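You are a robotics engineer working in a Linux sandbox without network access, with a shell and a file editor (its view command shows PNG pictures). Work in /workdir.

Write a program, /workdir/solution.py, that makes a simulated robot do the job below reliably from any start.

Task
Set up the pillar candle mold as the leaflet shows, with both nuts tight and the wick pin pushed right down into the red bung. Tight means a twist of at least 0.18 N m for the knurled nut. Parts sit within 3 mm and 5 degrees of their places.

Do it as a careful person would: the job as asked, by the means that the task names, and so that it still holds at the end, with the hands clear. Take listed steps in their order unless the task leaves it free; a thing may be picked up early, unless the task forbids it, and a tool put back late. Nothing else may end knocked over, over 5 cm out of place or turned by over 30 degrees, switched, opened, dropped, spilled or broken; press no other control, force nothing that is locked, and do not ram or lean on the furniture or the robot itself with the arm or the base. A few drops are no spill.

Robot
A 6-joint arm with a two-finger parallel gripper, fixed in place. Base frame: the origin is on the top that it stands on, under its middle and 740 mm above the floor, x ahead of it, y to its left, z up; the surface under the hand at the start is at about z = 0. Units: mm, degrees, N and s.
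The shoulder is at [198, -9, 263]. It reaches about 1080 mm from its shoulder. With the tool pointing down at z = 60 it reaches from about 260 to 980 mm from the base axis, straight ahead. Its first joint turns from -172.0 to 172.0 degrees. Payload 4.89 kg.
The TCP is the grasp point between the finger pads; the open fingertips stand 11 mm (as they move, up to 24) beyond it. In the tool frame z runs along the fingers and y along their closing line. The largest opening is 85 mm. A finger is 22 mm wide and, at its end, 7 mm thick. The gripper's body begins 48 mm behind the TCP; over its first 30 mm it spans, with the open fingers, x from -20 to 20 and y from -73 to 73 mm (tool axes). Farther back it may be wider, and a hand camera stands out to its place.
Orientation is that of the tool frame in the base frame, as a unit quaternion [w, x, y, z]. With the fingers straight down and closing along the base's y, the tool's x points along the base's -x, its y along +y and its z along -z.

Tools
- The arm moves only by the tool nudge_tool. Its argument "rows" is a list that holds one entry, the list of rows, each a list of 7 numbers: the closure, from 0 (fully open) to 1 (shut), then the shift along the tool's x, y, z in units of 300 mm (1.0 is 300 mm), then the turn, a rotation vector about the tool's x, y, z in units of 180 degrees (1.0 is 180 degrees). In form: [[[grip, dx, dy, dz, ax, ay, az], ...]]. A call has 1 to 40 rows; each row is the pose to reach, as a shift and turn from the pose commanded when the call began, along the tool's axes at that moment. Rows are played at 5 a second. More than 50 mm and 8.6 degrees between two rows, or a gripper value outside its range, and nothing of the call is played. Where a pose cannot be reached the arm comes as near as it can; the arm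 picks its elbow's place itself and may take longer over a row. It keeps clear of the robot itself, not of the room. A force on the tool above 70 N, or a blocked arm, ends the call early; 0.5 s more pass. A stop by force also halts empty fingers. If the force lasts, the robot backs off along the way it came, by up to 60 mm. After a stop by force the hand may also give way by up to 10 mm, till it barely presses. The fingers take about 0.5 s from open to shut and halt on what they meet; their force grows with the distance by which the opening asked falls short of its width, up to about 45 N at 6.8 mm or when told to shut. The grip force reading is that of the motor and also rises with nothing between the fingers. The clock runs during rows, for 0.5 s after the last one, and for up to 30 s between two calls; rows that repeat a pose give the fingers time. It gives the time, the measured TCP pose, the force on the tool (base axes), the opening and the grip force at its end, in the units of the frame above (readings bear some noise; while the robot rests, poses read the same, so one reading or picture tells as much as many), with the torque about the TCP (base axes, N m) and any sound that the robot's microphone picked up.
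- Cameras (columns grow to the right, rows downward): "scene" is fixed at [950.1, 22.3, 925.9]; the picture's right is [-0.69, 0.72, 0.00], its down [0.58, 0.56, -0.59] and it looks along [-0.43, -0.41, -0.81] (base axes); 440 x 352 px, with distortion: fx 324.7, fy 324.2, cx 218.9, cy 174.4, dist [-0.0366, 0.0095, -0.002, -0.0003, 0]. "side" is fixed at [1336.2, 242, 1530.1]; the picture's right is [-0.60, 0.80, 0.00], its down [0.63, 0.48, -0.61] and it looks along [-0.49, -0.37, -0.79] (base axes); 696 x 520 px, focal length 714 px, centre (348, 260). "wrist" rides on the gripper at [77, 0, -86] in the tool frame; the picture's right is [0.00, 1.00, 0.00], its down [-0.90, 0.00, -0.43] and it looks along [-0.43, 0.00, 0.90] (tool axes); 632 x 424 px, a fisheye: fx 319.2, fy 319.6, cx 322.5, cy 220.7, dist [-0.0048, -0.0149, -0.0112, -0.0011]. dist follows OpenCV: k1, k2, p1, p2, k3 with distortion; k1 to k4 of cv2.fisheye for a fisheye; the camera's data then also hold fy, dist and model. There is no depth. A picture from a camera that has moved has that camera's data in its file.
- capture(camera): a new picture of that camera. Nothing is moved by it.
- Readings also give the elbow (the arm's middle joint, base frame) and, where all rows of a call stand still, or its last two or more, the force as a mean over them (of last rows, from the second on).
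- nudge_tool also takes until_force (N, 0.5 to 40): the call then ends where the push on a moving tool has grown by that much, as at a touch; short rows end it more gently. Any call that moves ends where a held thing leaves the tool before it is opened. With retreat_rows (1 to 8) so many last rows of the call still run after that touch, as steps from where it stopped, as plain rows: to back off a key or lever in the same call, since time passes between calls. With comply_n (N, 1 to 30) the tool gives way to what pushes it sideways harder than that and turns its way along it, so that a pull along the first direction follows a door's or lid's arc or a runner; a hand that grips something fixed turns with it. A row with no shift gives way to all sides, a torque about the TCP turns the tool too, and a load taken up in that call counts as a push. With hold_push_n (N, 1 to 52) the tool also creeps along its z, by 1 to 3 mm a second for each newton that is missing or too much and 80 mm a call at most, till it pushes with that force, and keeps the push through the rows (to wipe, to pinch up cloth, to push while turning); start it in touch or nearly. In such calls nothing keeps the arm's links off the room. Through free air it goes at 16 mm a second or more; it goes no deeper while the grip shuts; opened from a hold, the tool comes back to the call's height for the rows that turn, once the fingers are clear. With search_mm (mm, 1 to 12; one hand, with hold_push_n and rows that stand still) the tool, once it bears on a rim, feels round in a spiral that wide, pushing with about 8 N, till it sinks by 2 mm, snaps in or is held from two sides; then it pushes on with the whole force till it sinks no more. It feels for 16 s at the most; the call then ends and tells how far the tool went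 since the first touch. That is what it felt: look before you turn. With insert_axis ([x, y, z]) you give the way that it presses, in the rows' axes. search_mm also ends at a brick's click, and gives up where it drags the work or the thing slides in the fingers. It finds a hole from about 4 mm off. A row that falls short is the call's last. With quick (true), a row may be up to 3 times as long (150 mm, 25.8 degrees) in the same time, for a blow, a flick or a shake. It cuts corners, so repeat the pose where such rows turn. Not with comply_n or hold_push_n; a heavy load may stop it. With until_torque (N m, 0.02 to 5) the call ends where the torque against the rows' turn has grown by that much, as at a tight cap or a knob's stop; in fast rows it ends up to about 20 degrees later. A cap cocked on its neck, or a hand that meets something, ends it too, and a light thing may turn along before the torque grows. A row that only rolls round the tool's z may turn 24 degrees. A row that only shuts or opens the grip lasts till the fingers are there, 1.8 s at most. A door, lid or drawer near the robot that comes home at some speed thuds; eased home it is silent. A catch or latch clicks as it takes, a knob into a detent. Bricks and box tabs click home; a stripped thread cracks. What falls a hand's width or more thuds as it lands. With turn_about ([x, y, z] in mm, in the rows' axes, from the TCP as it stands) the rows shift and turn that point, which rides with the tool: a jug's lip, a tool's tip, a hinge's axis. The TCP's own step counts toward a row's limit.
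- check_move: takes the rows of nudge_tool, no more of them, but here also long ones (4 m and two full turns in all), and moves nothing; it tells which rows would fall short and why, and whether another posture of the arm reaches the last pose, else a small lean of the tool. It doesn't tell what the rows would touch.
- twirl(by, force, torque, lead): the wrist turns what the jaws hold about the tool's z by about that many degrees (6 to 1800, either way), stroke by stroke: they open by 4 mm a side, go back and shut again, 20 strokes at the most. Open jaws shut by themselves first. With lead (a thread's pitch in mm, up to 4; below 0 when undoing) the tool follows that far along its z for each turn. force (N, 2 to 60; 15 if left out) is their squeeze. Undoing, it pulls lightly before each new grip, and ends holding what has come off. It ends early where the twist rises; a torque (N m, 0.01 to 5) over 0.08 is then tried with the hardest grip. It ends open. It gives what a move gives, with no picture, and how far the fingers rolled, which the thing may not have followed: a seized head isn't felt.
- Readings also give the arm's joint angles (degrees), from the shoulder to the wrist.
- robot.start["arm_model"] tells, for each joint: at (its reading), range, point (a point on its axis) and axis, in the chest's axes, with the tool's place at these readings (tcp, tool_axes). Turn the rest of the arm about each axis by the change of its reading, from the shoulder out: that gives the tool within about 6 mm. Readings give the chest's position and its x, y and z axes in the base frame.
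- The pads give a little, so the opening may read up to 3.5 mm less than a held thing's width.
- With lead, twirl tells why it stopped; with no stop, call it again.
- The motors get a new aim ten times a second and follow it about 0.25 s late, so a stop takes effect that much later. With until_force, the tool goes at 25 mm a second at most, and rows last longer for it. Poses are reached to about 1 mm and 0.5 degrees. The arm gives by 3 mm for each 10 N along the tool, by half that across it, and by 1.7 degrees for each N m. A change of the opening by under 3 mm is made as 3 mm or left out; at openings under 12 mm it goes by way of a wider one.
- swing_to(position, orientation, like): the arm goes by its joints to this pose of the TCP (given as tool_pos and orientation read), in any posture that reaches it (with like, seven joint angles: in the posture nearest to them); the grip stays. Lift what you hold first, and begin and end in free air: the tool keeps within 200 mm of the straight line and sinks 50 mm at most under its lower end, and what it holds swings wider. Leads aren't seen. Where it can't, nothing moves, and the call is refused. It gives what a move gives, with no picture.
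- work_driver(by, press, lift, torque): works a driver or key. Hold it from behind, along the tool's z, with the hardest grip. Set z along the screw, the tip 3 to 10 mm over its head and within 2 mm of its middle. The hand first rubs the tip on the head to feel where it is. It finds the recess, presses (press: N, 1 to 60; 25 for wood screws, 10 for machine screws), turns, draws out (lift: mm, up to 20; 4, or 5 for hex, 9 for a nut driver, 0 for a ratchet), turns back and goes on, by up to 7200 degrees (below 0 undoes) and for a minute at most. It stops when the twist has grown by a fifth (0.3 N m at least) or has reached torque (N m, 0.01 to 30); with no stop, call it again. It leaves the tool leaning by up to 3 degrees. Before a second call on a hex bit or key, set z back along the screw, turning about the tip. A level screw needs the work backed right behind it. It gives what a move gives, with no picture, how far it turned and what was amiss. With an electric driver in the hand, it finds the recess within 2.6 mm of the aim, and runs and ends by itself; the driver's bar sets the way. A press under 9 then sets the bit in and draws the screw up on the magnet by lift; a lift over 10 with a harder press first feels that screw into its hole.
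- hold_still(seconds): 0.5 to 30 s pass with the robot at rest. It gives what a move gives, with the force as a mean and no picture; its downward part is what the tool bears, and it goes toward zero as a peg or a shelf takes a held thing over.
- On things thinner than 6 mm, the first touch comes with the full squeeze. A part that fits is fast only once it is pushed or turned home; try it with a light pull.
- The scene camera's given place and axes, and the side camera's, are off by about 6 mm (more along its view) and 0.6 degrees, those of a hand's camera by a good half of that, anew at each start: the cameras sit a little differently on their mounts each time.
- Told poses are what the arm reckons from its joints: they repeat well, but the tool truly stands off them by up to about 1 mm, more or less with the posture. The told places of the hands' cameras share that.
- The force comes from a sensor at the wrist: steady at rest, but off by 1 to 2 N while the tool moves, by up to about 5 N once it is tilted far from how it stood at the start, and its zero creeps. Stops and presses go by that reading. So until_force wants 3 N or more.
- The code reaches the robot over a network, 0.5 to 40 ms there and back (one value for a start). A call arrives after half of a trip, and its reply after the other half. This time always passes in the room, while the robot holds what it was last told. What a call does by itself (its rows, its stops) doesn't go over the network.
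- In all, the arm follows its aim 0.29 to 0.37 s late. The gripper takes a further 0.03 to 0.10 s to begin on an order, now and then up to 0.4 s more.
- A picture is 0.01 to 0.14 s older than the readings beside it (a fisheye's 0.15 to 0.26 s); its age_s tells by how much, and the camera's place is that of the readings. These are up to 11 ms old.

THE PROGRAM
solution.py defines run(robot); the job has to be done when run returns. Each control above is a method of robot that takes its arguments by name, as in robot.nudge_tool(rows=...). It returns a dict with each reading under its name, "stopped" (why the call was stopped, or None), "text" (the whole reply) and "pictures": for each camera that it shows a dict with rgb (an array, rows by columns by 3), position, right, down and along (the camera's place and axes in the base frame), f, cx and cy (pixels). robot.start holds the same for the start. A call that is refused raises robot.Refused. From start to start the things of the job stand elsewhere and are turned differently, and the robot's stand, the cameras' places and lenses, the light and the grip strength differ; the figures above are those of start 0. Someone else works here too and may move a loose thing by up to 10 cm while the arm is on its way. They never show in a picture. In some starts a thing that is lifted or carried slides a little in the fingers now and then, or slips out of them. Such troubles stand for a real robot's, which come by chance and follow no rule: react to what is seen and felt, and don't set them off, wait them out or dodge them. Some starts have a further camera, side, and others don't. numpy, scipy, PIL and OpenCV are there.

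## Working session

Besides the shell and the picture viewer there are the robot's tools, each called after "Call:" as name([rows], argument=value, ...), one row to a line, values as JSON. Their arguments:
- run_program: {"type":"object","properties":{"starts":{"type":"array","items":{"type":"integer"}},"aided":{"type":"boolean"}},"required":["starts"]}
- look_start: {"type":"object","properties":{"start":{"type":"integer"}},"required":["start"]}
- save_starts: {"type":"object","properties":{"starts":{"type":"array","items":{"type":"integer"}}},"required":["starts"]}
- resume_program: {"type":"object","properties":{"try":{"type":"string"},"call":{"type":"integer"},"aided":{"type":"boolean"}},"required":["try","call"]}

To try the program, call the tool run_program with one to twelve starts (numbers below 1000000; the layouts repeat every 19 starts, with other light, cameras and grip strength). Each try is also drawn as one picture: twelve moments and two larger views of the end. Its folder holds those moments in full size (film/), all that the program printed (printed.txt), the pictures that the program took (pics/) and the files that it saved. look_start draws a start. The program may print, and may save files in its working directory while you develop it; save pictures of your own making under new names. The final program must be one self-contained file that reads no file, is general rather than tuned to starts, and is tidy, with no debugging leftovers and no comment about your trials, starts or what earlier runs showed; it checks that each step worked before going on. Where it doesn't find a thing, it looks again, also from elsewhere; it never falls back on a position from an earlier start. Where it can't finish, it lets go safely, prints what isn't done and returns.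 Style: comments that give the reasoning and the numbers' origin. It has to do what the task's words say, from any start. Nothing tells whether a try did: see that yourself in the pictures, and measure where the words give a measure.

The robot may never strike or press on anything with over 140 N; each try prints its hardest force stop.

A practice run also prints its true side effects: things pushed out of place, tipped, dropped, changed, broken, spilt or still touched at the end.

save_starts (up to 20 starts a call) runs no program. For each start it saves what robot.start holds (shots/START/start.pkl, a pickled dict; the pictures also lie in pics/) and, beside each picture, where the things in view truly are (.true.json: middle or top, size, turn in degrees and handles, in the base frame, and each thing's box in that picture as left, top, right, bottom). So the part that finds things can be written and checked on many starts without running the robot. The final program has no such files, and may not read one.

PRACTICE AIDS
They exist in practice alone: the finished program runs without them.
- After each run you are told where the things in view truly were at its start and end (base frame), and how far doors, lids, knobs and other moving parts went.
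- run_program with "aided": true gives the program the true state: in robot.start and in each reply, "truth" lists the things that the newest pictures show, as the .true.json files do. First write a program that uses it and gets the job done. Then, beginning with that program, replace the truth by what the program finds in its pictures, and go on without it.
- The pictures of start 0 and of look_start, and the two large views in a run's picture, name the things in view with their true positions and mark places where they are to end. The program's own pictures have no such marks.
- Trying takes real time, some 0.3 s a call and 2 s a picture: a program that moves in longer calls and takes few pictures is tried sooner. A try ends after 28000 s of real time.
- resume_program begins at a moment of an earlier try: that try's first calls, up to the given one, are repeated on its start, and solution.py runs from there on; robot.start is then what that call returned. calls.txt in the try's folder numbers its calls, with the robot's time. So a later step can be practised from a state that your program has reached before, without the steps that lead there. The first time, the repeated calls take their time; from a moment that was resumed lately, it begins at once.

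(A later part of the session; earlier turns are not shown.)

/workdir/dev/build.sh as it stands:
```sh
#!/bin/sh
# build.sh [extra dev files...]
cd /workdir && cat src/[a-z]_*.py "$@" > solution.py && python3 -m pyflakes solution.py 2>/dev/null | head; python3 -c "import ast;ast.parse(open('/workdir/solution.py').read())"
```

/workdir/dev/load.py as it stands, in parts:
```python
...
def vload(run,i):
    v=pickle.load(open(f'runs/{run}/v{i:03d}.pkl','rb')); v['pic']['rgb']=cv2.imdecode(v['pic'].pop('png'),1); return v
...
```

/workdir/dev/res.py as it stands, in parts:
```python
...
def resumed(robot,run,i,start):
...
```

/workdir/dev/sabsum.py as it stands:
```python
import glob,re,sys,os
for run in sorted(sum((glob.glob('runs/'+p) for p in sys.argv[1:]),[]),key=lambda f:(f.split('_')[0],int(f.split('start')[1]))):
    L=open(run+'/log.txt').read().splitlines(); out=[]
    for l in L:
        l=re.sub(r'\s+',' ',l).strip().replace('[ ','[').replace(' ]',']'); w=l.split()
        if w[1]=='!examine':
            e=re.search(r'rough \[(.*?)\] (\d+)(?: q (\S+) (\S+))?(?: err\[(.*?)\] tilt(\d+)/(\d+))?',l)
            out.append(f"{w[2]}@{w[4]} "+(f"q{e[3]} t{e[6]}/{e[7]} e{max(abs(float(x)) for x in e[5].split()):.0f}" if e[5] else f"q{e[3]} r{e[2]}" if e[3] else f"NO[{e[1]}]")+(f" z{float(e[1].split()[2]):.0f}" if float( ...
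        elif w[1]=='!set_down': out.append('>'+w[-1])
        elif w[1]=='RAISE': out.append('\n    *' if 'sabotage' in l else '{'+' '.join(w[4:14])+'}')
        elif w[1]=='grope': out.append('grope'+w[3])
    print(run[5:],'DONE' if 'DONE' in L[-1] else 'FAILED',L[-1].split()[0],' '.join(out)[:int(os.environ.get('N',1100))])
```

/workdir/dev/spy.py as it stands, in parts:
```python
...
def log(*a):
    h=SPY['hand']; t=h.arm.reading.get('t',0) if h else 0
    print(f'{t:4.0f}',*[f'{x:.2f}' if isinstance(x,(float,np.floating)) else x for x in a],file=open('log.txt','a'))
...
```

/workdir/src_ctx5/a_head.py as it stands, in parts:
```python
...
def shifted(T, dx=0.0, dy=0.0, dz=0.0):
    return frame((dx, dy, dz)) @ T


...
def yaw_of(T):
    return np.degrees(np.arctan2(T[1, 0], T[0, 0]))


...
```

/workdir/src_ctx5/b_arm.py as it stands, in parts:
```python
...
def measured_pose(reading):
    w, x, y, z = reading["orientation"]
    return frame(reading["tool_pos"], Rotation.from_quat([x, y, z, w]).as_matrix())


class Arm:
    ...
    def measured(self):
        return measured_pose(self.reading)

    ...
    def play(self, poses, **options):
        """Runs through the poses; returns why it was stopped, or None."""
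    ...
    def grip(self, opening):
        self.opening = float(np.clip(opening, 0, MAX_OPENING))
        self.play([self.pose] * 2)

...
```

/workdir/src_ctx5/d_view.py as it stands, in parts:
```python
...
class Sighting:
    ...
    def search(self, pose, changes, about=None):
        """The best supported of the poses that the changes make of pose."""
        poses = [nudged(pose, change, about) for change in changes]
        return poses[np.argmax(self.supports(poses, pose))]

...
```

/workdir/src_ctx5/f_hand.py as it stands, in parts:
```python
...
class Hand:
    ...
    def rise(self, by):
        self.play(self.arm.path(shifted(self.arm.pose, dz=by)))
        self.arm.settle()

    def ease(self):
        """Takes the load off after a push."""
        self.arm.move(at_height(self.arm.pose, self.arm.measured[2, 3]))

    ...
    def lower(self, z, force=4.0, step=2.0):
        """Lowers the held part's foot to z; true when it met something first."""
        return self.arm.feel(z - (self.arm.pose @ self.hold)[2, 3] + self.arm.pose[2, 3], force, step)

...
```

Call:
run_program(starts=[16,1,5,8,12,17], aided=true)

```text
start 16: the program ran to its end; ended at 1276 s after 835 calls; force stops 0; side effects: mold tube was dropped, not set down; mold nut was dropped, not set down; mold bridge was dropped, not set down; mold nut was dropped, not set down; picture: runs/032_start16/film.png
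truly, at the start (base frame, mm): silicone bung middle [503.0, -115.0, 9.0], turned -11.0 degrees; clear mold tube middle [448.0, -2.0, 45.0], turned 21.0 degrees; pouring collar middle [691.0, -114.0, 11.0], turned 26.0 degrees; clamp bar middle [675.0, -410.0, 5.0], turned -61.0 degrees; wick pin middle [859.0, -272.0, 73.0], turned -45.0 degrees; knurled nut middle [601.0, -335.0, 8.0], turned 28.0 degrees; knurled nut middle [752.0, -329.0, 8.0], turned 148.0 degrees
truly, at the end (base frame, mm): silicone bung middle [661.0, -188.0, 17.0], turned 141.0 degrees; clear mold tube middle [661.0, -188.0, 57.0], turned 6.0 degrees; pouring collar middle [661.0, -189.0, 105.0], turned -102.0 degrees; clamp bar middle [661.0, -188.0, 121.0], turned -45.0 degrees; wick pin middle [661.0, -188.0, 80.0], turned -41.0 degrees; knurled nut middle [700.0, -228.0, 134.0], turned 17.0 degrees; knurled nut middle [621.0, -149.0, 134.0], turned -171.0 degrees; leaflet middle [789.0, 23.0, 133.0], turned -48.0 degrees

start 1: the program ran to its end; ended at 1609 s after 1323 calls; force stops 0; side effects: mold nut was dropped, not set down; mold bridge was dropped, not set down; mold nut was dropped, not set down; picture: runs/032_start1/film.png
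truly, at the start (base frame, mm): silicone bung middle [699.0, -200.0, 9.0], turned -80.0 degrees; clear mold tube middle [640.0, -454.0, 45.0], turned 30.0 degrees; pouring collar middle [842.0, -253.0, 11.0], turned -167.0 degrees; clamp bar middle [470.0, -231.0, 5.0], turned 169.0 degrees; wick pin middle [401.0, -415.0, 73.0], turned 180.0 degrees; knurled nut middle [341.0, -375.0, 8.0], turned 70.0 degrees; knurled nut middle [333.0, -251.0, 8.0], turned 162.0 degrees
truly, at the end (base frame, mm): silicone bung middle [599.0, -333.0, 17.0], turned 38.0 degrees; clear mold tube middle [599.0, -333.0, 57.0], turned 170.0 degrees; pouring collar middle [599.0, -333.0, 105.0], turned 72.0 degrees; clamp bar middle [599.0, -333.0, 121.0], turned 180.0 degrees; wick pin middle [599.0, -334.0, 81.0], turned 99.0 degrees; knurled nut middle [544.0, -334.0, 134.0], turned -26.0 degrees; knurled nut middle [656.0, -334.0, 134.0], turned 61.0 degrees; leaflet middle [619.0, -622.0, 133.0], turned -180.0 degrees

start 5: the program ran to its end; ended at 1282 s after 1091 calls; force stops 0; side effects: mold tube was dropped, not set down; mold nut was dropped, not set down; mold bridge was dropped, not set down; picture: runs/032_start5/film.png
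truly, at the start (base frame, mm): silicone bung middle [508.0, -227.0, 9.0], turned 178.0 degrees; clear mold tube middle [588.0, -313.0, 45.0], turned 100.0 degrees; pouring collar middle [722.0, -308.0, 11.0], turned -160.0 degrees; clamp bar middle [167.0, -261.0, 5.0], turned 53.0 degrees; wick pin middle [201.0, -415.0, 73.0], turned 180.0 degrees; knurled nut middle [291.0, -243.0, 8.0], turned 33.0 degrees; knurled nut middle [270.0, -369.0, 8.0], turned -172.0 degrees
truly, at the end (base frame, mm): silicone bung middle [399.0, -334.0, 17.0], turned 150.0 degrees; clear mold tube middle [399.0, -334.0, 57.0], turned 172.0 degrees; pouring collar middle [399.0, -334.0, 105.0], turned -134.0 degrees; clamp bar middle [400.0, -334.0, 121.0], turned 180.0 degrees; wick pin middle [399.0, -334.0, 81.0], turned -156.0 degrees; knurled nut middle [344.0, -334.0, 134.0], turned -36.0 degrees; knurled nut middle [456.0, -334.0, 134.0], turned -35.0 degrees; leaflet middle [399.0, -557.0, 133.0], turned -179.0 degrees

start 8: the program ran to its end; ended at 541 s after 379 calls; force stops 0; side effects: mold bridge was dropped, not set down; mold tube was dropped, not set down; picture: runs/032_start8/film.png
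truly, at the start (base frame, mm): silicone bung middle [738.0, -127.0, 9.0], turned 61.0 degrees; clear mold tube middle [513.0, -216.0, 45.0], turned -158.0 degrees; pouring collar middle [849.0, -133.0, 11.0], turned -50.0 degrees; clamp bar middle [307.0, -220.0, 5.0], turned -158.0 degrees; wick pin middle [351.0, -365.0, 73.0], turned 180.0 degrees; knurled nut middle [413.0, -233.0, 8.0], turned 105.0 degrees; knurled nut middle [244.0, -297.0, 8.0], turned 156.0 degrees; short cream pillar candle middle [-17.0, -602.0, 30.0], turned 165.0 degrees
truly, at the end (base frame, mm): silicone bung middle [550.0, -284.0, 17.0], turned -2.0 degrees; clear mold tube middle [550.0, -284.0, 57.0], turned -124.0 degrees; pouring collar middle [550.0, -285.0, 105.0], turned -71.0 degrees; clamp bar middle [437.0, -252.0, 5.0], turned -147.0 degrees; wick pin middle [351.0, -365.0, 73.0], turned 180.0 degrees; knurled nut middle [412.0, -231.0, 8.0], turned 103.0 degrees; knurled nut middle [244.0, -297.0, 8.0], turned 156.0 degrees; leaflet middle [669.0, -479.0, 133.0], turned 171.0 degrees
Not done: there is no room to take the bar. Still to be fitted: bar, nut, nut, pin.

start 12: the program ran to its end; ended at 1814 s after 1140 calls; force stops 0; side effects: mold tube was dropped, not set down; mold bridge was dropped, not set down; mold nut was dropped, not set down; picture: runs/032_start12/film.png
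truly, at the start (base frame, mm): silicone bung middle [797.0, -179.0, 9.0], turned 57.0 degrees; clear mold tube middle [908.0, -321.0, 45.0], turned 164.0 degrees; pouring collar middle [814.0, -384.0, 11.0], turned -100.0 degrees; clamp bar middle [496.0, -256.0, 5.0], turned -6.0 degrees; wick pin middle [401.0, -415.0, 73.0], turned 180.0 degrees; knurled nut middle [464.0, -366.0, 8.0], turned 24.0 degrees; knurled nut middle [384.0, -315.0, 8.0], turned 44.0 degrees; leaflet middle [574.0, -630.0, 133.0], turned 180.0 degrees
truly, at the end (base frame, mm): silicone bung middle [601.0, -334.0, 17.0], turned 26.0 degrees; clear mold tube middle [600.0, -334.0, 57.0], turned -50.0 degrees; pouring collar middle [600.0, -334.0, 105.0], turned -101.0 degrees; clamp bar middle [599.0, -334.0, 121.0], turned 0.0 degrees; wick pin middle [600.0, -335.0, 81.0], turned -161.0 degrees; knurled nut middle [656.0, -334.0, 134.0], turned -125.0 degrees; knurled nut middle [544.0, -334.0, 134.0], turned -155.0 degrees; leaflet middle [574.0, -630.0, 133.0], turned 180.0 degrees

start 17: the program ran to its end; ended at 1333 s after 1048 calls; force stops 0; side effects: mold nut was dropped, not set down; mold nut was dropped, not set down; mold tube was dropped, not set down; picture: runs/032_start17/film.png
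truly, at the start (base frame, mm): silicone bung middle [899.0, -223.0, 9.0], turned 74.0 degrees; clear mold tube middle [620.0, -445.0, 45.0], turned -61.0 degrees; pouring collar middle [752.0, -423.0, 11.0], turned -167.0 degrees; clamp bar middle [469.0, -238.0, 5.0], turned 6.0 degrees; wick pin middle [401.0, -415.0, 73.0], turned 180.0 degrees; knurled nut middle [534.0, -439.0, 8.0], turned 145.0 degrees; knurled nut middle [309.0, -287.0, 8.0], turned -177.0 degrees; leaflet middle [577.0, -628.0, 133.0], turned 179.0 degrees
truly, at the end (base frame, mm): silicone bung middle [599.0, -334.0, 17.0], turned -120.0 degrees; clear mold tube middle [599.0, -334.0, 57.0], turned -147.0 degrees; pouring collar middle [599.0, -333.0, 105.0], turned -177.0 degrees; clamp bar middle [600.0, -334.0, 121.0], turned 0.0 degrees; wick pin middle [600.0, -334.0, 81.0], turned -161.0 degrees; knurled nut middle [656.0, -334.0, 134.0], turned 113.0 degrees; knurled nut middle [544.0, -334.0, 134.0], turned 178.0 degrees; leaflet middle [576.0, -631.0, 133.0], turned 179.0 degrees
```

```bash
cd /workdir; python3 dev/sabsum.py '032*'; tail -12 runs/032_start8/log.txt | cut -c1-220
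```

```text
032_start1 DONE 1608 
    * bung@v14 q0.87 t0/0 e1 
    * tube@v28 q0.37 t90/90 e1 >0 tube@v36 q0.41 r0 z42 
    * collar@v50 q0.81 t0/0 e2 {the collar was lost or caught on the way stopped} collar@v58 q0.81 t0/0 e1 {the collar was lost or caught on the way stopped} collar@v66 q0.81 t0/0 e1 
    * bar@v80 q0.86 t0/0 e1 
    * nut@v94 q0.75 t180/180 e1 >90 nut@v102 q0.45 t90/90 e1 >0 nut@v110 q0.84 t0/0 e2 {the nut was lost or caught on the way stopped} nut@v124 q0.55 t128/0 e7 
    * nut@v132 q0.87 t0/0 e1 pin@v153 q0.36 t7/9 e4 z146 {the pin sticks in the bar None [599.2 -332.3 292.1]} >0 pin@v163 q0.43 t87/87 e2 {the pin was lost or caught on the way stopped} pin@v171 q0.47 t87/87 e1
032_start5 DONE 1281 
    * bung@v14 q0.87 t0/0 e1 
    * tube@v28 q0.52 t90/90 e0 >0 tube@v36 q0.41 t0/0 e1 z42 
    * collar@v50 q0.64 t90/90 e0 >47 collar@v58 q0.81 t0/0 e1 
    * bar@v72 q0.85 t0/0 e0 
    * nut@v86 q0.61 t0/0 e0 grope131.88 
    * nut@v100 q0.43 t90/90 e1 >90 nut@v108 q0.46 t90/90 e1 >25 nut@v116 q0.89 t0/0 e0
032_start8 FAILED 536 
    * bung@v14 q0.85 t0/0 e1 
    * tube@v28 q0.43 t90/90 e1 >0 tube@v36 q0.33 t0/0 e1 z42 
    * collar@v50 q0.82 t0/0 e2 
    * bar@v64 q0.79 t133/50 e1 >rake bar@v69 q0.78 t135/47 e1 >rake bar@v74 q0.84 t180/0 e1 {there is no room to take the bar None [436.}
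032_start12 DONE 1812 
    * bung@v14 q0.86 t0/0 e1 
    * tube@v28 NO[861.3 -406.5 27.] tube@v33 NO[867.3 -415.4 27.] tube@v42 NO[843.7 -396.9 42.1] z42 tube@v55 q0.33 t91/90 e1 >0 tube@v63 q0.37 t180/0 e1 z42 
    * collar@v77 q0.81 t0/0 e1 
    * bar@v91 q0.84 r0 
    * nut@v105 q0.47 t90/90 e1 >rake nut@v110 q0.45 t90/90 e1 >rake nut@v115 q0.47 t90/90 e1 >rake nut@v120 q0.46 t90/90 e1 >rake nut@v125 q0.46 t90/90 e1 >rake nut@v130 q0.47 t90/90 e1 >rake nut@v135 q0.46 t90/90 e1 >rake nut@v140 q0.47 t90/90 e2 >0 nut@v148 q0.86 t0/0 e1 
    * nut@v164 q0.68 r0 >90 nut@v172 q0.52 t90/90 e1 >0 nut@v180 q0.85 t0/0 e1 {the nut was lost or caught on the way stopped} nut@v188 q0.85 t0/0 e0
032_start16 DONE 1274 
    * bung@v14 q0.82 r180 >56 bung@v22 q0.82 t0/0 e2 
    * tube@v36 q0.26 t0/0 e2 z42 
    * collar@v50 q0.78 t0/0 e1 
    * bar@v64 q0.82 t0/0 e2 
    * nut@v78 q0.76 t0/0 e2 {the nut was lost or caught on the way stopped} nut@v92 q0.85 t0/0 e2 {the nut was lost or caught on the way stopped} nut@v100 q0.85 t0/0 e2 
    * nut@v108 q0.84 t0/0 e2
032_start17 DONE 1332 
    * bung@v14 q0.83 r180 >56 bung@v22 q0.87 t0/0 e0 
    * tube@v36 q0.50 t90/90 e1 >0 tube@v44 q0.32 t0/0 e1 z42 
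    * collar@v58 q0.81 t0/0 e0 
    * bar@v72 q0.84 t0/0 e1 
    * nut@v86 q0.58 t180/180 e0 >90 nut@v94 q0.43 t90/90 e1 >0 nut@v102 q0.86 t0/0 e1 
    * nut@v116 q0.58 t0/0 e1
 400 press collar over -0.38 v56 err[-0.6  2.   0. ] tilt0/0
 400 plan bar (0.0, 36.0, 'lean', 0, 0) 0.3s
 405 follow bar True v57 q=0.76,0.75 moved 0.9 err[0.1 0.7 0. ] tilt0/0
 407 follow bar True v58 q=0.76,0.75 moved 0.2 err[0.2 0.7 0. ] tilt0/0
 412 in_hand bar v59 q= w 22.10 d [0.1 1.1 0. ] 0.00 err[ 0.2  0.8 -0.1] tilt0/0
 416 RAISE play Slipped the bar was lost or caught on the way sabotage None [ 524.5 -277.6  196.3]
 448 !examine bar True v64 q=0.56 rough [ 432.1 -247.1    5. ] 0 q 0.79 0.86 err[-0.7  0.9 -0.3] tilt133/50 3.2s
 466 !set_down rake
 492 !examine bar True v69 q=0.55 rough [ 433.  -246.6    5. ] 0 q 0.78 0.85 err[-1.   0.4  0.5] tilt135/47 3.2s
 509 !set_down rake
 536 !examine bar True v74 q=0.84 rough [ 436.  -251.4    5. ] 0 q 0.84 0.93 err[-0.9  0.7  0. ] tilt180/0 3.1s
 536 RAISE rake Trouble there is no room to take the bar  None [ 436.  -251.2  125.1]
```

View /workdir/runs/032_start8/film.png

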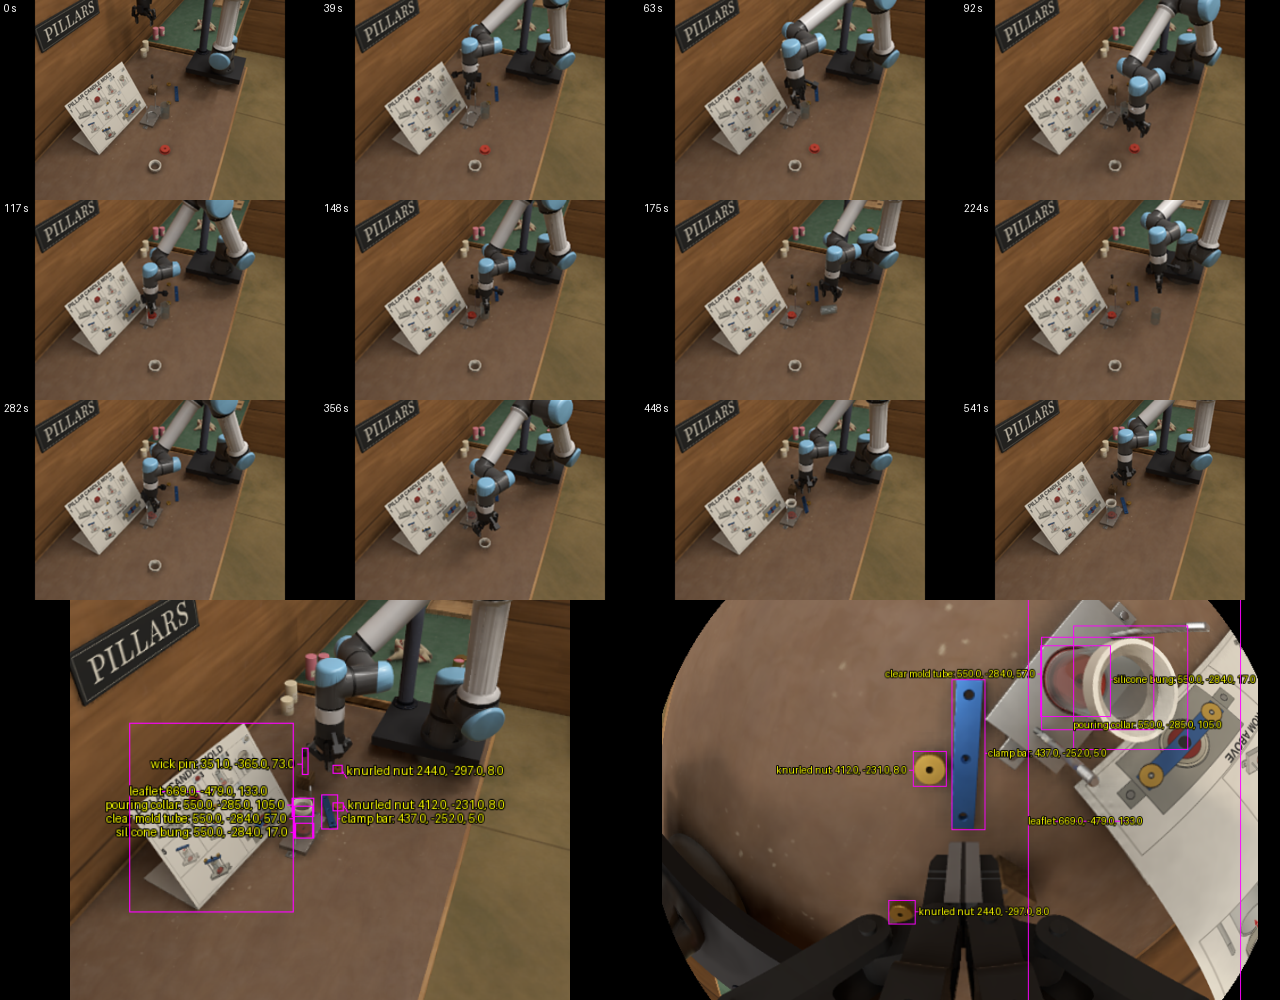

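```bash
cd /workdir; grep -n "pin" runs/032_start1/log.txt | cut -c1-200 | sed -n 2,40p
```

```text
210:1295 plan pin (0.0, 30.0, 'lean', 0, 0) 0.3s
211:1299 follow pin True v143 q=0.55,0.61 moved 0.5 err[1.2 0.3 0.5] tilt1/0
212:1301 follow pin True v144 q=0.67,0.66 moved 0.4 err[1.1 0.6 0.5] tilt1/0
213:1306 in_hand pin v145 q= w 16.10 d [0.5 1.  0. ] 0.00 err[-0.5  1.8 -0.9] tilt1/0
214:1311 in_hand pin v146 q= w 15.60 d [0.8 0.1 0. ] 0.00 err[ 0.3  1.4 -3. ] tilt1/0
215:1314 in_hand pin v147 q= w 15.60 d [0.2 0.6 0. ] 0.00 err[ 0.2  1.7 -2.9] tilt1/0
216:1318 lower pin True foot 124.86 
217:1322 lower pin True foot 127.96 
218:1328 lower pin False foot 112.76 
219:1334 lower pin True foot 26.16 
221:1363 press pin over 12.15 v148 err[  4.1  -2.2 -12.5] tilt7/0
222:1387 !examine pin True v153 q=0.15 rough [ 602.3 -335.4  146.1] 0 q 0.36 0.76 err[-3.4 -3.9 -0.2] tilt7/9 1.3s
223:1387 plan pin (2.8, 28.0, 'lean', 4, 5) 4.9s
224:1401 follow pin True v154 q=0.41 moved 0.4 err[-3.6 -4.2 -0.2] tilt7/9
225:1402 follow pin True v155 q=0.39 moved 0.2 err[-3.6 -4.4 -0.2] tilt7/9
226:1407 in_hand pin v156 q= w 16.10 d [0.2 0.8 0. ] -0.00 err[ 3.5 -2.1 -0. ] tilt6/9
227:1412 in_hand pin v157 q= w 15.60 d [-0.  -0.1 -0.4] -0.00 err[ 6.8  0.4 -0.8] tilt8/0
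228:1414 in_hand pin v158 q= w 15.60 d [ 0.5 -0.8 -0. ] 0.00 err[ 7.5 -0.8 -0.3] tilt8/0
229:1418 lower pin True foot 125.37 
230:1422 lower pin True foot 126.14 
231:1426 lower pin True foot 123.96 
232:1434 lower pin True foot 117.19 
233:1434 RAISE insert_pin Slipped the pin sticks in the bar  None [ 599.2 -332.3  292.1]
235:1472 !examine pin True v163 q=0.42 rough [ 477.7 -120.     8.6] 87 q 0.43 0.70 err[1.5 1.  0.4] tilt87/87 1.5s
236:1472 plan pin (2.8, 28.0, 'lean', 32, 55) 1.8s
237:1482 follow pin True v164 q=0.55 moved 0.0 err[1.5 1.  0.4] tilt87/87
238:1484 follow pin True v165 q=0.46 moved 0.5 err[1.8 0.6 0.4] tilt87/87
239:1488 in_hand pin NONE v166 q=
240:1494 RAISE play Slipped the pin was lost or caught on the way stopped in row 21: the held thing left the tool; the commanded pose is now the measured one thud, thud, thud [ 513.8 -195.1  306.3]
241:1522 !examine pin True v171 q=0.48 rough [ 433.1 -103.4    8.6] 87 q 0.47 0.69 err[0.6 1.4 0.4] tilt87/87 1.5s
242:1522 plan pin (2.8, 28.0, 'lean', 32, 55) 1.7s
243:1531 follow pin True v172 q=0.24 moved 0.1 err[0.7 1.5 0.4] tilt87/87
244:1533 follow pin True v173 q=0.37 moved 0.1 err[0.7 1.4 0.4] tilt87/87
245:1537 in_hand pin v174 q= w 15.60 d [0.8 0.8 0.5] 0.00 err[-0.3  1.9  0.9] tilt88/87
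246:1547 in_hand pin v175 q= w 15.60 d [ 2.  -0.1  1.4] -0.00 err[ 0.6  1.  -0.6] tilt0/0
247:1549 in_hand pin v176 q= w 15.60 d [ 1.   0.5 -1.4] -0.00 err[ 1.5  1.4 -1.4] tilt0/0
248:1554 lower pin True foot 122.77 
249:1558 lower pin True foot 125.46 
250:1565 lower pin False foot 112.35 
```

```bash
cd /workdir; grep -n "nut" runs/032_start12/log.txt | cut -c1-170 | sed -n 5,26p; cat dev/load.py; cat tmp/hp.py; cat dev/res.py
```

```text
85: 670 follow nut True v99 q=0.70,0.72 moved 0.5 err[-0.9 -1.1 -0. ] tilt0/0
86: 675 in_hand nut v100 q= w 27.90 d [-0.3  0.1  0. ] 0.00 err[ 0.9 -0.1 -0.1] tilt0/0
87: 678 RAISE play Slipped the nut was lost or caught on the way sabotage thud [ 475.7 -365.   198.5]
88: 711 !examine nut True v105 q=0.47 rough [ 530.2 -522.8   14. ] 90 q 0.47 0.54 err[-0.3 -0.9  1. ] tilt90/90 2.1s
90: 753 !examine nut True v110 q=0.45 rough [ 528.7 -522.8   13. ] 46 q 0.45 0.54 err[-0.4 -1.4  1. ] tilt90/90 2.1s
92: 795 !examine nut True v115 q=0.47 rough [ 528.  -522.4   13. ] 46 q 0.47 0.55 err[-0.3 -1.3  1. ] tilt90/90 2.0s
94: 838 !examine nut True v120 q=0.46 rough [ 528.6 -522.4   13. ] 46 q 0.46 0.55 err[-0.4 -1.4  1. ] tilt90/90 2.0s
96: 880 !examine nut True v125 q=0.34 rough [ 528.4 -522.4   13. ] 46 q 0.46 0.54 err[-0.3 -1.3  1. ] tilt90/90 2.1s
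98: 922 !examine nut True v130 q=0.33 rough [ 528.6 -522.3   13. ] 46 q 0.47 0.54 err[-0.3 -1.1  1. ] tilt90/90 2.1s
100: 964 !examine nut True v135 q=0.35 rough [ 529.6 -522.2   13. ] 46 q 0.46 0.54 err[-0.4 -1.   1. ] tilt90/90 1.9s
102:1006 !examine nut True v140 q=0.47 rough [ 528.3 -501.    13. ] 46 q 0.47 0.55 err[-1.  -1.6  1. ] tilt90/90 2.1s
103:1006 plan nut (6.0, 40.0, 'lean', 25, 65) 2.3s
104:1016 follow nut True v141 q=0.54 moved 0.4 err[-1.  -1.6  1. ] tilt90/90
105:1018 follow nut True v142 q=0.57 moved 1.1 err[-0.9 -2.   1. ] tilt90/90
106:1023 in_hand nut v143 q= w 26.00 d [-0.8  1.2  0.4] 0.00 err[-1.5  1.7 -0.6] tilt90/90
108:1071 !examine nut True v148 q=0.86 rough [ 598.8 -157.7   10.2] 0 q 0.86 0.94 err[-0.5 -0.6  0. ] tilt0/0 2.0s
109:1071 plan nut (0.0, 42.0, 'lean', 0, 0) 0.3s
110:1079 follow nut True v149 q=0.76,0.76 moved 0.3 err[-0.2 -0.6  0. ] tilt0/0
111:1081 follow nut True v150 q=0.71,0.71 moved 0.6 err[-0.7 -0.6  0. ] tilt0/0
112:1085 in_hand nut v151 q= w 26.00 d [-0.5 -0.7 -0. ] 0.00 err[-0.8 -0.5  0. ] tilt0/0
113:1090 in_hand nut v152 q= w 26.00 d [-0.3  0.2 -0. ] -0.00 err[-0.8 -1.1  0.3] tilt1/0
114:1092 in_hand nut v153 q= w 26.00 d [-0.  -0.2  0. ] -0.00 err[-1.  -1.4 -0.1] tilt0/0
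import sys,pickle,time; sys.path.insert(0,'/workdir/dev')
import geo; from mont import mont; from data import *
for _f in [f[4:-3] for f in sorted(glob.glob('src/[a-z]_*.py'))]: exec(compile(open(f'/workdir/src/{_f}.py').read(),_f,'exec'))
np.set_printoptions(precision=2,suppress=True,linewidth=220)
NAMES={'silicone bung':BUNG,'clear mold tube':TUBE,'pouring collar':COLLAR,'clamp bar':BAR,'knurled nut':NUT,'wick pin':PIN}
def tpose(t): return upright(*t['centre'][:2],t['centre'][2]-t['size'][2]/2,t['yaw'])
def wview(pic,arm,cam): return View(pic,cam,arm['grip_width'],measured_pose(arm))
def overlay(view,items,size=400,half=None,world=None,centre=None,gamma=.75):
    shape,pose=items[0]; u=view.pixels(apply(pose,shape.hull)); c=(u.max(0)+u.min(0))/2 if centre is None else np.array(centre,float)
    half=half or (u.max(0)-u.min(0)).max()/2+12; s=size/2/half; o=c-half
    rgb=view.picture['rgb'].copy(); rgb[view.open==0]=rgb[view.open==0]//2+np.array([30,0,30],np.uint8)
    im=cv2.warpAffine(rgb,np.array([[s,0,-o[0]*s],[0,s,-o[1]*s]]),(size,size),flags=cv2.INTER_CUBIC)[:,:,::-1]
    im=(255*(im/255.)**gamma).astype(np.uint8).copy()
    for shape,pose in items:
        P,T=Sighting(shape,[view],world).edges(view,pose)
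        for q in (view.pixels(apply(pose,P))-o)*s: cv2.circle(im,(int(q[0]*16),int(q[1]*16)),12,(0,255,0),-1,cv2.LINE_AA,4)
    return im
def vv(v):
    cam=Camera(); cam.mount=v['mount']; cam.table=v['table']; return wview(v['pic'],v['arm'],cam)
def vload(run,i):
    v=pickle.load(open(f'runs/{run}/v{i:03d}.pkl','rb')); v['pic']['rgb']=cv2.imdecode(v['pic'].pop('png'),1); return v
def vworld(v):
    W=World()
    for t,p,f in zip(W.things,v['poses'],v['fitted']): t.pose,t.fitted=p,f
    return W
exec(open('dev/load.py').read())
class FA: pass
def hand_for(v,start=0):
    s=pickle.load(open(f'shots/{start}/start.pkl','rb')); h=Hand.__new__(Hand); h.world=vworld(v); h.kinematics=Kinematics(s); h.held=None
    e=h.eyes=Eyes.__new__(Eyes); e.world=h.world; e.outline=v['outline']; e.lens=np.array([77.,0,-86]); return h
def spitch(T):
    return round(np.degrees(np.arctan2(T[2,0],-T[2,2])))
def why(h,T):
    K=h.kinematics; out=[]
    for pose in (T,shifted(T,dz=100)):
        links=K.forearm(pose); out.append((int(K.reaches(pose)),round(hand_gap(apply(inverse(pose),links[0]),85).min()),round(h.world.gap(links).min()),round(links[...,2].min())))
    return out
def last(run): return vload(run,len(glob.glob(f'runs/{run}/v*.pkl'))-1)


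# ======== development only: resuming from a saved view
def resumed(robot,run,i,start):
    v=pickle.load(open(f'/workdir/runs/{run}/v{i:03d}.pkl','rb')); s=pickle.load(open(f'/workdir/shots/{start}/start.pkl','rb'))
    class R:
        def __getattr__(self,n): return s if n=='start' else getattr(robot,n)
    job=Job(R()); h=job.hand; a=h.arm; a.adopt(robot.hold_still(seconds=0.5)); a.opening=min(a.width,85)
    for t,p,f in zip(h.world.things,v['poses'],v['fitted']): t.pose,t.fitted=p,f
    h.eyes.wrist.mount,h.eyes.wrist.table,h.eyes.outline=v['mount'],v['table'],v['outline']
    if v['held'] is not None:
        h.held=h.world.parts[v['held']]; h.hold=v['hold']; k=h.held.kind; h.grasp=next(fitting_grasps(k)); a.opening=max(0,k.width-k.bite)
    return job
```

```bash
cd /workdir; awk '{print}' runs/032_start1/calls.txt | grep -n -E "\b13(1[4-9]|[2-3][0-9])\.[0-9]" | cut -c1-200 | head -20; grep -h "lower pin" runs/02[0-9]*/log.txt runs/03*/log.txt | awk '$6<40{printf "%s ", $6}'; echo; grep -h "press pin" runs/02[0-9]*/log.txt runs/03*/log.txt | awk '{printf "%s ", $5}'; python3 - <<'EOF'
exec(open('/workdir/dev/load.py').read())
for i in (147,148):
    v=vload('032_start1',i); print(v['arm']['tool_pos'], v['poses'][1][:3,3], yaw_of(measured_pose(v['arm']))); print([ (t['name'],t['centre'],t['tilt']) for t in v['truth']])
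EOF
```

```text
913:913 1314.7 s nudge_tool
914:914 1315.5 s nudge_tool
915:915 1318.0 s nudge_tool
916:916 1318.8 s nudge_tool
917:917 1319.6 s nudge_tool
918:918 1321.8 s nudge_tool
919:919 1322.6 s nudge_tool
920:920 1323.4 s nudge_tool
921:921 1328.4 s nudge_tool
922:922 1333.9 s nudge_tool
923:923 1335.1 s nudge_tool
924:924 1336.1 s nudge_tool
925:925 1337.1 s nudge_tool
926:926 1338.7 s nudge_tool
15.97 18.16 22.86 17.96 15.57 17.37 14.46 15.36 15.96 17.14 24.37 17.42 17.56 20.78 22.77 22.16 21.67 15.17 16.08 14.54 22.03 18.16 20.80 16.04 12.53 18.87 17.13 17.62 24.27 17.77 18.82 19.18 15.26 17.74 17.36 26.16 20.24 18.77 19.96 19.47 19.96 
0.05 -0.35 -0.65 -0.35 -0.45 -0.35 -0.85 -0.15 -0.65 -3.55 -0.05 -3.35 -3.75 -0.45 0.05 -0.45 -0.55 -0.55 0.45 40.35 12.35 -2.85 11.85 -0.35 -3.85 -0.15 -0.55 -0.25 10.75 4.75 -3.35 -0.15 -0.25 -0.35 -0.35 -0.05 12.15 -0.55 -0.05 -0.35 -0.25 -0.25 [601.1, -334.6, 275.8] [ 601.15 -333.15    0.  ] 149.87153211276606
[('silicone bung', [599.0, -333.0, 17.0], 0), ('clear mold tube', [599.0, -333.0, 57.0], 180), ('pouring collar', [599.0, -333.0, 105.0], 0), ('clamp bar', [599.0, -333.0, 121.0], 0), ('wick pin', [600.0, -334.0, 203.0], 1), ('knurled nut', [544.0, -334.0, 134.0], 0), ('knurled nut', [656.0, -334.0, 134.0], 0), ('leaflet', [619.0, -622.0, 133.0], 0)]
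[598.1, -329.5, 204.3] [ 601.15 -333.15    0.  ] 149.87142025410049
[('silicone bung', [599.0, -333.0, 17.0], 0), ('clear mold tube', [599.0, -333.0, 57.0], 180), ('pouring collar', [599.0, -333.0, 105.0], 0), ('clamp bar', [599.0, -333.0, 121.0], 0), ('wick pin', [597.0, -331.0, 93.0], 7), ('knurled nut', [544.0, -334.0, 134.0], 0), ('knurled nut', [656.0, -334.0, 134.0], 0), ('leaflet', [619.0, -622.0, 133.0], 0)]
```

```bash
cd /workdir; sed -n 905,923p runs/032_start1/calls.txt; cat > tmp/r1.py <<'EOF'

def run(robot):
    job=resumed(robot,'032_start1',147,1); h=job.hand; a=h.arm
    def show(tag):
        r=robot.hold_still(seconds=0.6); o=robot.capture(camera='wrist')
        t=[t for t in o['truth'] if t['name']=='wick pin']
        print(tag,'foot %.1f'%h.foot,np.round(a.measured[:2,3],1),'F',r.get('mean force',r['ft_force']),'T',r['wrist_torque'],t and (t[0]['centre'],t[0]['tilt']))
    a.pose=a.measured
    show('start')
    for z in (106,90,70,55,42,32,27):
        h.lower(z,30,3); show(z)
    h.rise(6); show('up')
    base=a.pose
    for d in ((1.5,0),(0,0),(0,1.5),(0,0),(-1.5,0),(0,0),(0,-1.5),(0,0),(-2,2)):
        a.play([shifted(base,*d)]*3); show(d)
EOF
dev/build.sh dev/res.py tmp/r1.py
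```

```text
905 1305.7 s nudge_tool
906 1305.7 s capture
907 1306.8 s nudge_tool
908 1311.2 s nudge_tool
909 1311.2 s capture
910 1312.3 s nudge_tool
911 1313.6 s nudge_tool
912 1313.6 s capture
913 1314.7 s nudge_tool
914 1315.5 s nudge_tool
915 1318.0 s nudge_tool
916 1318.8 s nudge_tool
917 1319.6 s nudge_tool
918 1321.8 s nudge_tool
919 1322.6 s nudge_tool
920 1323.4 s nudge_tool
921 1328.4 s nudge_tool
922 1333.9 s nudge_tool
923 1335.1 s nudge_tool
```

Call:
resume_program(try="032_start1", call=920, aided=true)

```text
start 1: the program crashed; ended at 1323 s after 0 calls; force stops 0; side effects: mold pin is still touched; mold bridge was dropped, not set down; mold nut was dropped, not set down; mold nut was dropped, not set down; picture: runs/033_start1/film.png
truly, at the start (base frame, mm): silicone bung middle [699.0, -200.0, 9.0], turned -80.0 degrees; clear mold tube middle [640.0, -454.0, 45.0], turned 30.0 degrees; pouring collar middle [842.0, -253.0, 11.0], turned -167.0 degrees; clamp bar middle [470.0, -231.0, 5.0], turned 169.0 degrees; wick pin middle [401.0, -415.0, 73.0], turned 180.0 degrees; knurled nut middle [341.0, -375.0, 8.0], turned 70.0 degrees; knurled nut middle [333.0, -251.0, 8.0], turned 162.0 degrees
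truly, at the end (base frame, mm): silicone bung middle [599.0, -333.0, 17.0], turned 39.0 degrees; clear mold tube middle [599.0, -333.0, 57.0], turned 170.0 degrees; pouring collar middle [599.0, -333.0, 105.0], turned 72.0 degrees; clamp bar middle [599.0, -333.0, 121.0], turned -180.0 degrees; wick pin middle [601.0, -335.0, 203.0], turned -164.0 degrees; knurled nut middle [544.0, -334.0, 134.0], turned -31.0 degrees; knurled nut middle [656.0, -334.0, 134.0], turned 59.0 degrees; leaflet middle [619.0, -622.0, 133.0], turned -180.0 degrees
Traceback (most recent call last):
  File "solution.py", line 1788, in run
    job=resumed(robot,'032_start1',147,1); h=job.hand; a=h.arm
  File "solution.py", line 1777, in resumed
    v=pickle.load(open(f'/workdir/runs/{run}/v{i:03d}.pkl','rb')); s=pickle.load(open(f'/workdir/shots/{start}/start.pkl','rb'))
      ^^^^^^
NameError: name 'pickle' is not defined. Did you forget to import 'pickle'?
```

```bash
cd /workdir; sed -i '1i import pickle' tmp/r1.py; dev/build.sh dev/res.py tmp/r1.py; tail -22 solution.py | head -5
```

```text
    job=Job(R()); h=job.hand; a=h.arm; a.adopt(robot.hold_still(seconds=0.5)); a.opening=min(a.width,85)
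    for t,p,f in zip(h.world.things,v['poses'],v['fitted']): t.pose,t.fitted=p,f
    h.eyes.wrist.mount,h.eyes.wrist.table,h.eyes.outline=v['mount'],v['table'],v['outline']
    if v['held'] is not None:
        h.held=h.world.parts[v['held']]; h.hold=v['hold']; k=h.held.kind; h.grasp=next(fitting_grasps(k)); a.opening=max(0,k.width-k.bite)
```

Call:
resume_program(try="032_start1", call=920, aided=true)

```text
start 1: the program ran to its end; ended at 1369 s after 55 calls; force stops 0; side effects: mold pin is still touched; mold bridge was dropped, not set down; mold nut was dropped, not set down; mold nut was dropped, not set down; picture: runs/034_start1/film.png
truly, at the start (base frame, mm): silicone bung middle [699.0, -200.0, 9.0], turned -80.0 degrees; clear mold tube middle [640.0, -454.0, 45.0], turned 30.0 degrees; pouring collar middle [842.0, -253.0, 11.0], turned -167.0 degrees; clamp bar middle [470.0, -231.0, 5.0], turned 169.0 degrees; wick pin middle [401.0, -415.0, 73.0], turned 180.0 degrees; knurled nut middle [341.0, -375.0, 8.0], turned 70.0 degrees; knurled nut middle [333.0, -251.0, 8.0], turned 162.0 degrees
truly, at the end (base frame, mm): silicone bung middle [599.0, -333.0, 17.0], turned 38.0 degrees; clear mold tube middle [599.0, -333.0, 57.0], turned 170.0 degrees; pouring collar middle [599.0, -333.0, 105.0], turned 72.0 degrees; clamp bar middle [599.0, -333.0, 121.0], turned -180.0 degrees; wick pin middle [599.0, -333.0, 97.0], turned -165.0 degrees; knurled nut middle [544.0, -334.0, 134.0], turned -27.0 degrees; knurled nut middle [656.0, -334.0, 134.0], turned 62.0 degrees; leaflet middle [619.0, -622.0, 133.0], turned -180.0 degrees
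start foot 137.7 [ 601.8 -335.5] F [-0.42, 0.93, 0.17] T [-0.12, -0.1, 0.01] ([600.0, -335.0, 203.0], 2)
106 foot 113.2 [ 602.3 -335.7] F [0.66, 1.39, 13.46] T [-0.09, -0.09, 0.01] ([601.0, -335.0, 177.0], 2)
90 foot 97.1 [ 602.5 -335.8] F [-0.09, 0.78, 13.24] T [-0.09, -0.09, 0.01] ([601.0, -334.0, 161.0], 2)
70 foot 76.6 [ 602.4 -335.6] F [-0.16, 1.3, 13.13] T [-0.14, -0.04, -0.01] ([600.0, -334.0, 140.0], 3)
55 foot 62.0 [ 602.4 -336. ] F [-0.3, 1.55, 13.1] T [-0.12, 0.01, 0.02] ([600.0, -334.0, 126.0], 4)
42 foot 49.0 [ 602.9 -336.1] F [0.25, 2.36, 13.61] T [-0.02, -0.08, 0.01] ([599.0, -333.0, 113.0], 5)
32 foot 38.9 [ 601.9 -335.5] F [0.3, 1.92, 13.06] T [-0.04, -0.11, 0.0] ([598.0, -333.0, 103.0], 5)
27 foot 33.4 [ 602.5 -335.8] F [1.25, 1.73, 13.45] T [-0.04, -0.05, -0.01] ([597.0, -332.0, 98.0], 7)
up foot 31.6 [ 602. -335.] F [-0.32, 2.72, -2.33] T [-0.07, -0.04, 0.0] ([597.0, -332.0, 97.0], 6)
(1.5, 0) foot 31.5 [ 602.8 -335.3] F [-1.37, -0.01, -2.39] T [-0.17, 0.1, 0.01] ([597.0, -332.0, 97.0], 7)
(0, 0) foot 32.0 [ 602.1 -335.2] F [0.52, 2.74, -3.44] T [-0.09, -0.03, -0.01] ([597.0, -332.0, 98.0], 6)
(0, 1.5) foot 32.2 [ 601.7 -334.7] F [-0.09, 0.56, -2.33] T [-0.18, 0.05, 0.0] ([598.0, -332.0, 98.0], 4)
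(0, 0) foot 31.9 [ 602.  -335.1] F [-0.21, 2.34, -2.9] T [-0.12, 0.0, 0.0] ([597.0, -332.0, 98.0], 6)
(-1.5, 0) foot 32.4 [ 600.8 -335. ] F [1.45, 3.1, -2.63] T [-0.09, -0.17, 0.0] ([598.0, -333.0, 98.0], 4)
(0, 0) foot 31.9 [ 601.4 -335.3] F [0.31, 2.52, -2.6] T [-0.1, 0.0, -0.01] ([598.0, -332.0, 98.0], 5)
(0, -1.5) foot 31.9 [ 602. -336.] F [0.96, 5.13, -2.31] T [-0.04, -0.09, 0.0] ([597.0, -332.0, 98.0], 7)
(0, 0) foot 32.0 [ 601.9 -335.4] F [0.24, 1.82, -2.4] T [-0.16, -0.11, 0.01] ([597.0, -332.0, 97.0], 5)
(-2, 2) foot 32.0 [ 600.1 -334. ] F [0.62, -0.2, -2.33] T [-0.21, -0.03, 0.01] ([599.0, -333.0, 97.0], 1)
```

```bash
cd /workdir; cat > tmp/r1.py <<'EOF'

import pickle
def run(robot):
    job=resumed(robot,'032_start1',147,1); h=job.hand; a=h.arm
    def show(tag):
        r=robot.hold_still(seconds=0.6); o=robot.capture(camera='wrist')
        t=[t for t in o['truth'] if t['name']=='wick pin']
        print(tag,'foot %.1f'%h.foot,np.round(a.measured[:2,3],1),'F',r.get('mean force',r['ft_force']),t and (t[0]['centre'],t[0]['tilt']))
    a.pose=a.measured
    print('hold',h.hold[:3,3])
    for z in (106,70,38):
        h.lower(z,30,3); show(z)
    h.ease(); show('eased')
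    a.grip(24); show('open'); robot.hold_still(seconds=2); show('open')
    a.grip(0); show('shut')
    a.grip(24); show('open')
EOF
dev/build.sh dev/res.py tmp/r1.py; python3 - <<'EOF'
import glob,re
import numpy as np
for name in ('pin','nut','bar','collar','tube','bung'):
    out=[]
    for f in sorted(glob.glob('/workdir/runs/02[2-6]*/log.txt')+glob.glob('/workdir/runs/032*/log.txt')):
        L=open(f).read().splitlines(); acc=np.zeros(2); ok=False
        for l in L:
            if f'plan {name}' in l: acc=np.zeros(2); ok="'lean', 0, 0" in l
            m=re.search(rf'in_hand {name} .* d \[(.*?)\]',l)
            if m: acc+=[float(x) for x in m[1].split()[:2]]
            if f'lower {name}' in l and ok: out.append(acc.copy()); ok=False
    out=np.array(out); print(name,len(out),out.mean(0).round(2),out.std(0).round(2),np.abs(out).max(0))
EOF
```

```text
pin 13 [0.19 0.26] [0.69 0.91] [1.5 1.7]
nut 25 [0.03 0.02] [0.74 0.8 ] [2.  1.5]
bar 12 [0.46 0.06] [0.68 0.72] [1.6 1.2]
collar 16 [0.3  0.17] [0.59 0.64] [1.7 1. ]
tube 15 [0.35 0.12] [0.4  0.68] [1.3 1.2]
bung 17 [0.55 0.06] [0.61 0.78] [1.4 1.5]
```

Call:
resume_program(try="032_start1", call=920, aided=true)

```text
start 1: the program ran to its end; ended at 1349 s after 25 calls; force stops 0; side effects: mold bridge was dropped, not set down; mold nut was dropped, not set down; mold nut was dropped, not set down; picture: runs/035_start1/film.png
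truly, at the start (base frame, mm): silicone bung middle [699.0, -200.0, 9.0], turned -80.0 degrees; clear mold tube middle [640.0, -454.0, 45.0], turned 30.0 degrees; pouring collar middle [842.0, -253.0, 11.0], turned -167.0 degrees; clamp bar middle [470.0, -231.0, 5.0], turned 169.0 degrees; wick pin middle [401.0, -415.0, 73.0], turned 180.0 degrees; knurled nut middle [341.0, -375.0, 8.0], turned 70.0 degrees; knurled nut middle [333.0, -251.0, 8.0], turned 162.0 degrees
truly, at the end (base frame, mm): silicone bung middle [599.0, -333.0, 17.0], turned 39.0 degrees; clear mold tube middle [599.0, -333.0, 57.0], turned 170.0 degrees; pouring collar middle [599.0, -333.0, 105.0], turned 72.0 degrees; clamp bar middle [599.0, -333.0, 121.0], turned -180.0 degrees; wick pin middle [599.0, -333.0, 108.0], turned -164.0 degrees; knurled nut middle [544.0, -334.0, 134.0], turned -29.0 degrees; knurled nut middle [656.0, -334.0, 134.0], turned 60.0 degrees; leaflet middle [619.0, -622.0, 133.0], turned -180.0 degrees
hold [  1.29564232   1.12569074 137.43611472]
106 foot 112.9 [ 602.5 -335.7] F [-0.18, 0.79, 13.1] ([601.0, -335.0, 177.0], 2)
70 foot 76.6 [ 602.5 -336. ] F [0.39, 1.51, 12.61] ([600.0, -334.0, 140.0], 3)
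38 foot 45.0 [ 602.1 -335.7] F [0.48, 2.56, 13.3] ([599.0, -333.0, 109.0], 5)
eased foot 43.2 [ 601.8 -335.3] F [0.11, 1.88, -3.84] ([598.0, -333.0, 109.0], 5)
open foot 43.6 [ 602.2 -335.4] F [-0.05, 0.94, 0.81] ([599.0, -333.0, 109.0], 5)
open foot 43.6 [ 602.2 -335.4] F [-0.03, 0.94, 0.8] ([599.0, -333.0, 109.0], 5)
shut foot 43.3 [ 602.3 -335.4] F [0.05, 1.42, 1.45] ([599.0, -333.0, 108.0], 5)
open foot 44.0 [ 602.2 -335.3] F [-0.33, 0.88, 0.68] ([599.0, -333.0, 108.0], 5)
```

```bash
cd /workdir; cat > tmp/y1.py <<'EOF'
import glob,re
import numpy as np
rows={}
for f in sorted(glob.glob('/workdir/runs/02[2-6]*/log.txt')+glob.glob('/workdir/runs/032*/log.txt')+glob.glob('/workdir/runs/01[6-9]*/log.txt')+glob.glob('/workdir/runs/02[01]*/log.txt')):
    L=open(f).read().splitlines(); acc=np.zeros(2); ok=False; e=None
    for l in L:
        if ' plan ' in l: acc=np.zeros(2); ok="'lean', 0, 0" in l; e=None
        m=re.search(r'in_hand (\w+) .* d \[(.*?)\].*err\[(.*?)\]',l)
        if m: acc+=[float(x) for x in m[2].split()[:2]]; e=[float(x) for x in m[3].split()[:2]]; name=m[1]
        if ' lower ' in l and ok and e: rows.setdefault(name,[]).append([*acc,*e]); ok=False
for name,r in rows.items():
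    r=np.array(r); print(name,len(r),'slope x %.2f y %.2f'%(np.polyfit(r[:,0],r[:,2],1)[0],np.polyfit(r[:,1],r[:,3],1)[0]),'err sd',r[:,2:].std(0).round(2),'without',(r[:,2:]-r[:,:2]).std(0).round(2),'mean',r[:,2:].mean(0).round(2),(r[:,2:]-r[:,:2]).mean(0).round(2))
EOF
python3 tmp/y1.py
```

```text
bung 35 slope x 0.52 y 0.81 err sd [0.89 0.71] without [0.89 0.43] mean [-0.18 -0.04] [-0.62 -0.02]
tube 31 slope x 0.37 y 0.88 err sd [0.87 0.74] without [0.89 0.43] mean [-0.13  0.05] [-0.32 -0.07]
collar 33 slope x 0.39 y 0.72 err sd [0.83 0.62] without [0.88 0.43] mean [-0.52 -0.  ] [-0.71 -0.11]
bar 28 slope x 0.45 y 0.77 err sd [0.89 0.7 ] without [0.91 0.46] mean [-0.12 -0.09] [-0.55 -0.13]
nut 49 slope x 0.47 y 0.88 err sd [1.19 0.79] without [1.23 0.42] mean [-0.23 -0.11] [ 0.11 -0.11]
pin 26 slope x 0.64 y 0.96 err sd [1.17 1.05] without [1.13 0.64] mean [-0.4   0.16] [-0.69  0.07]
```

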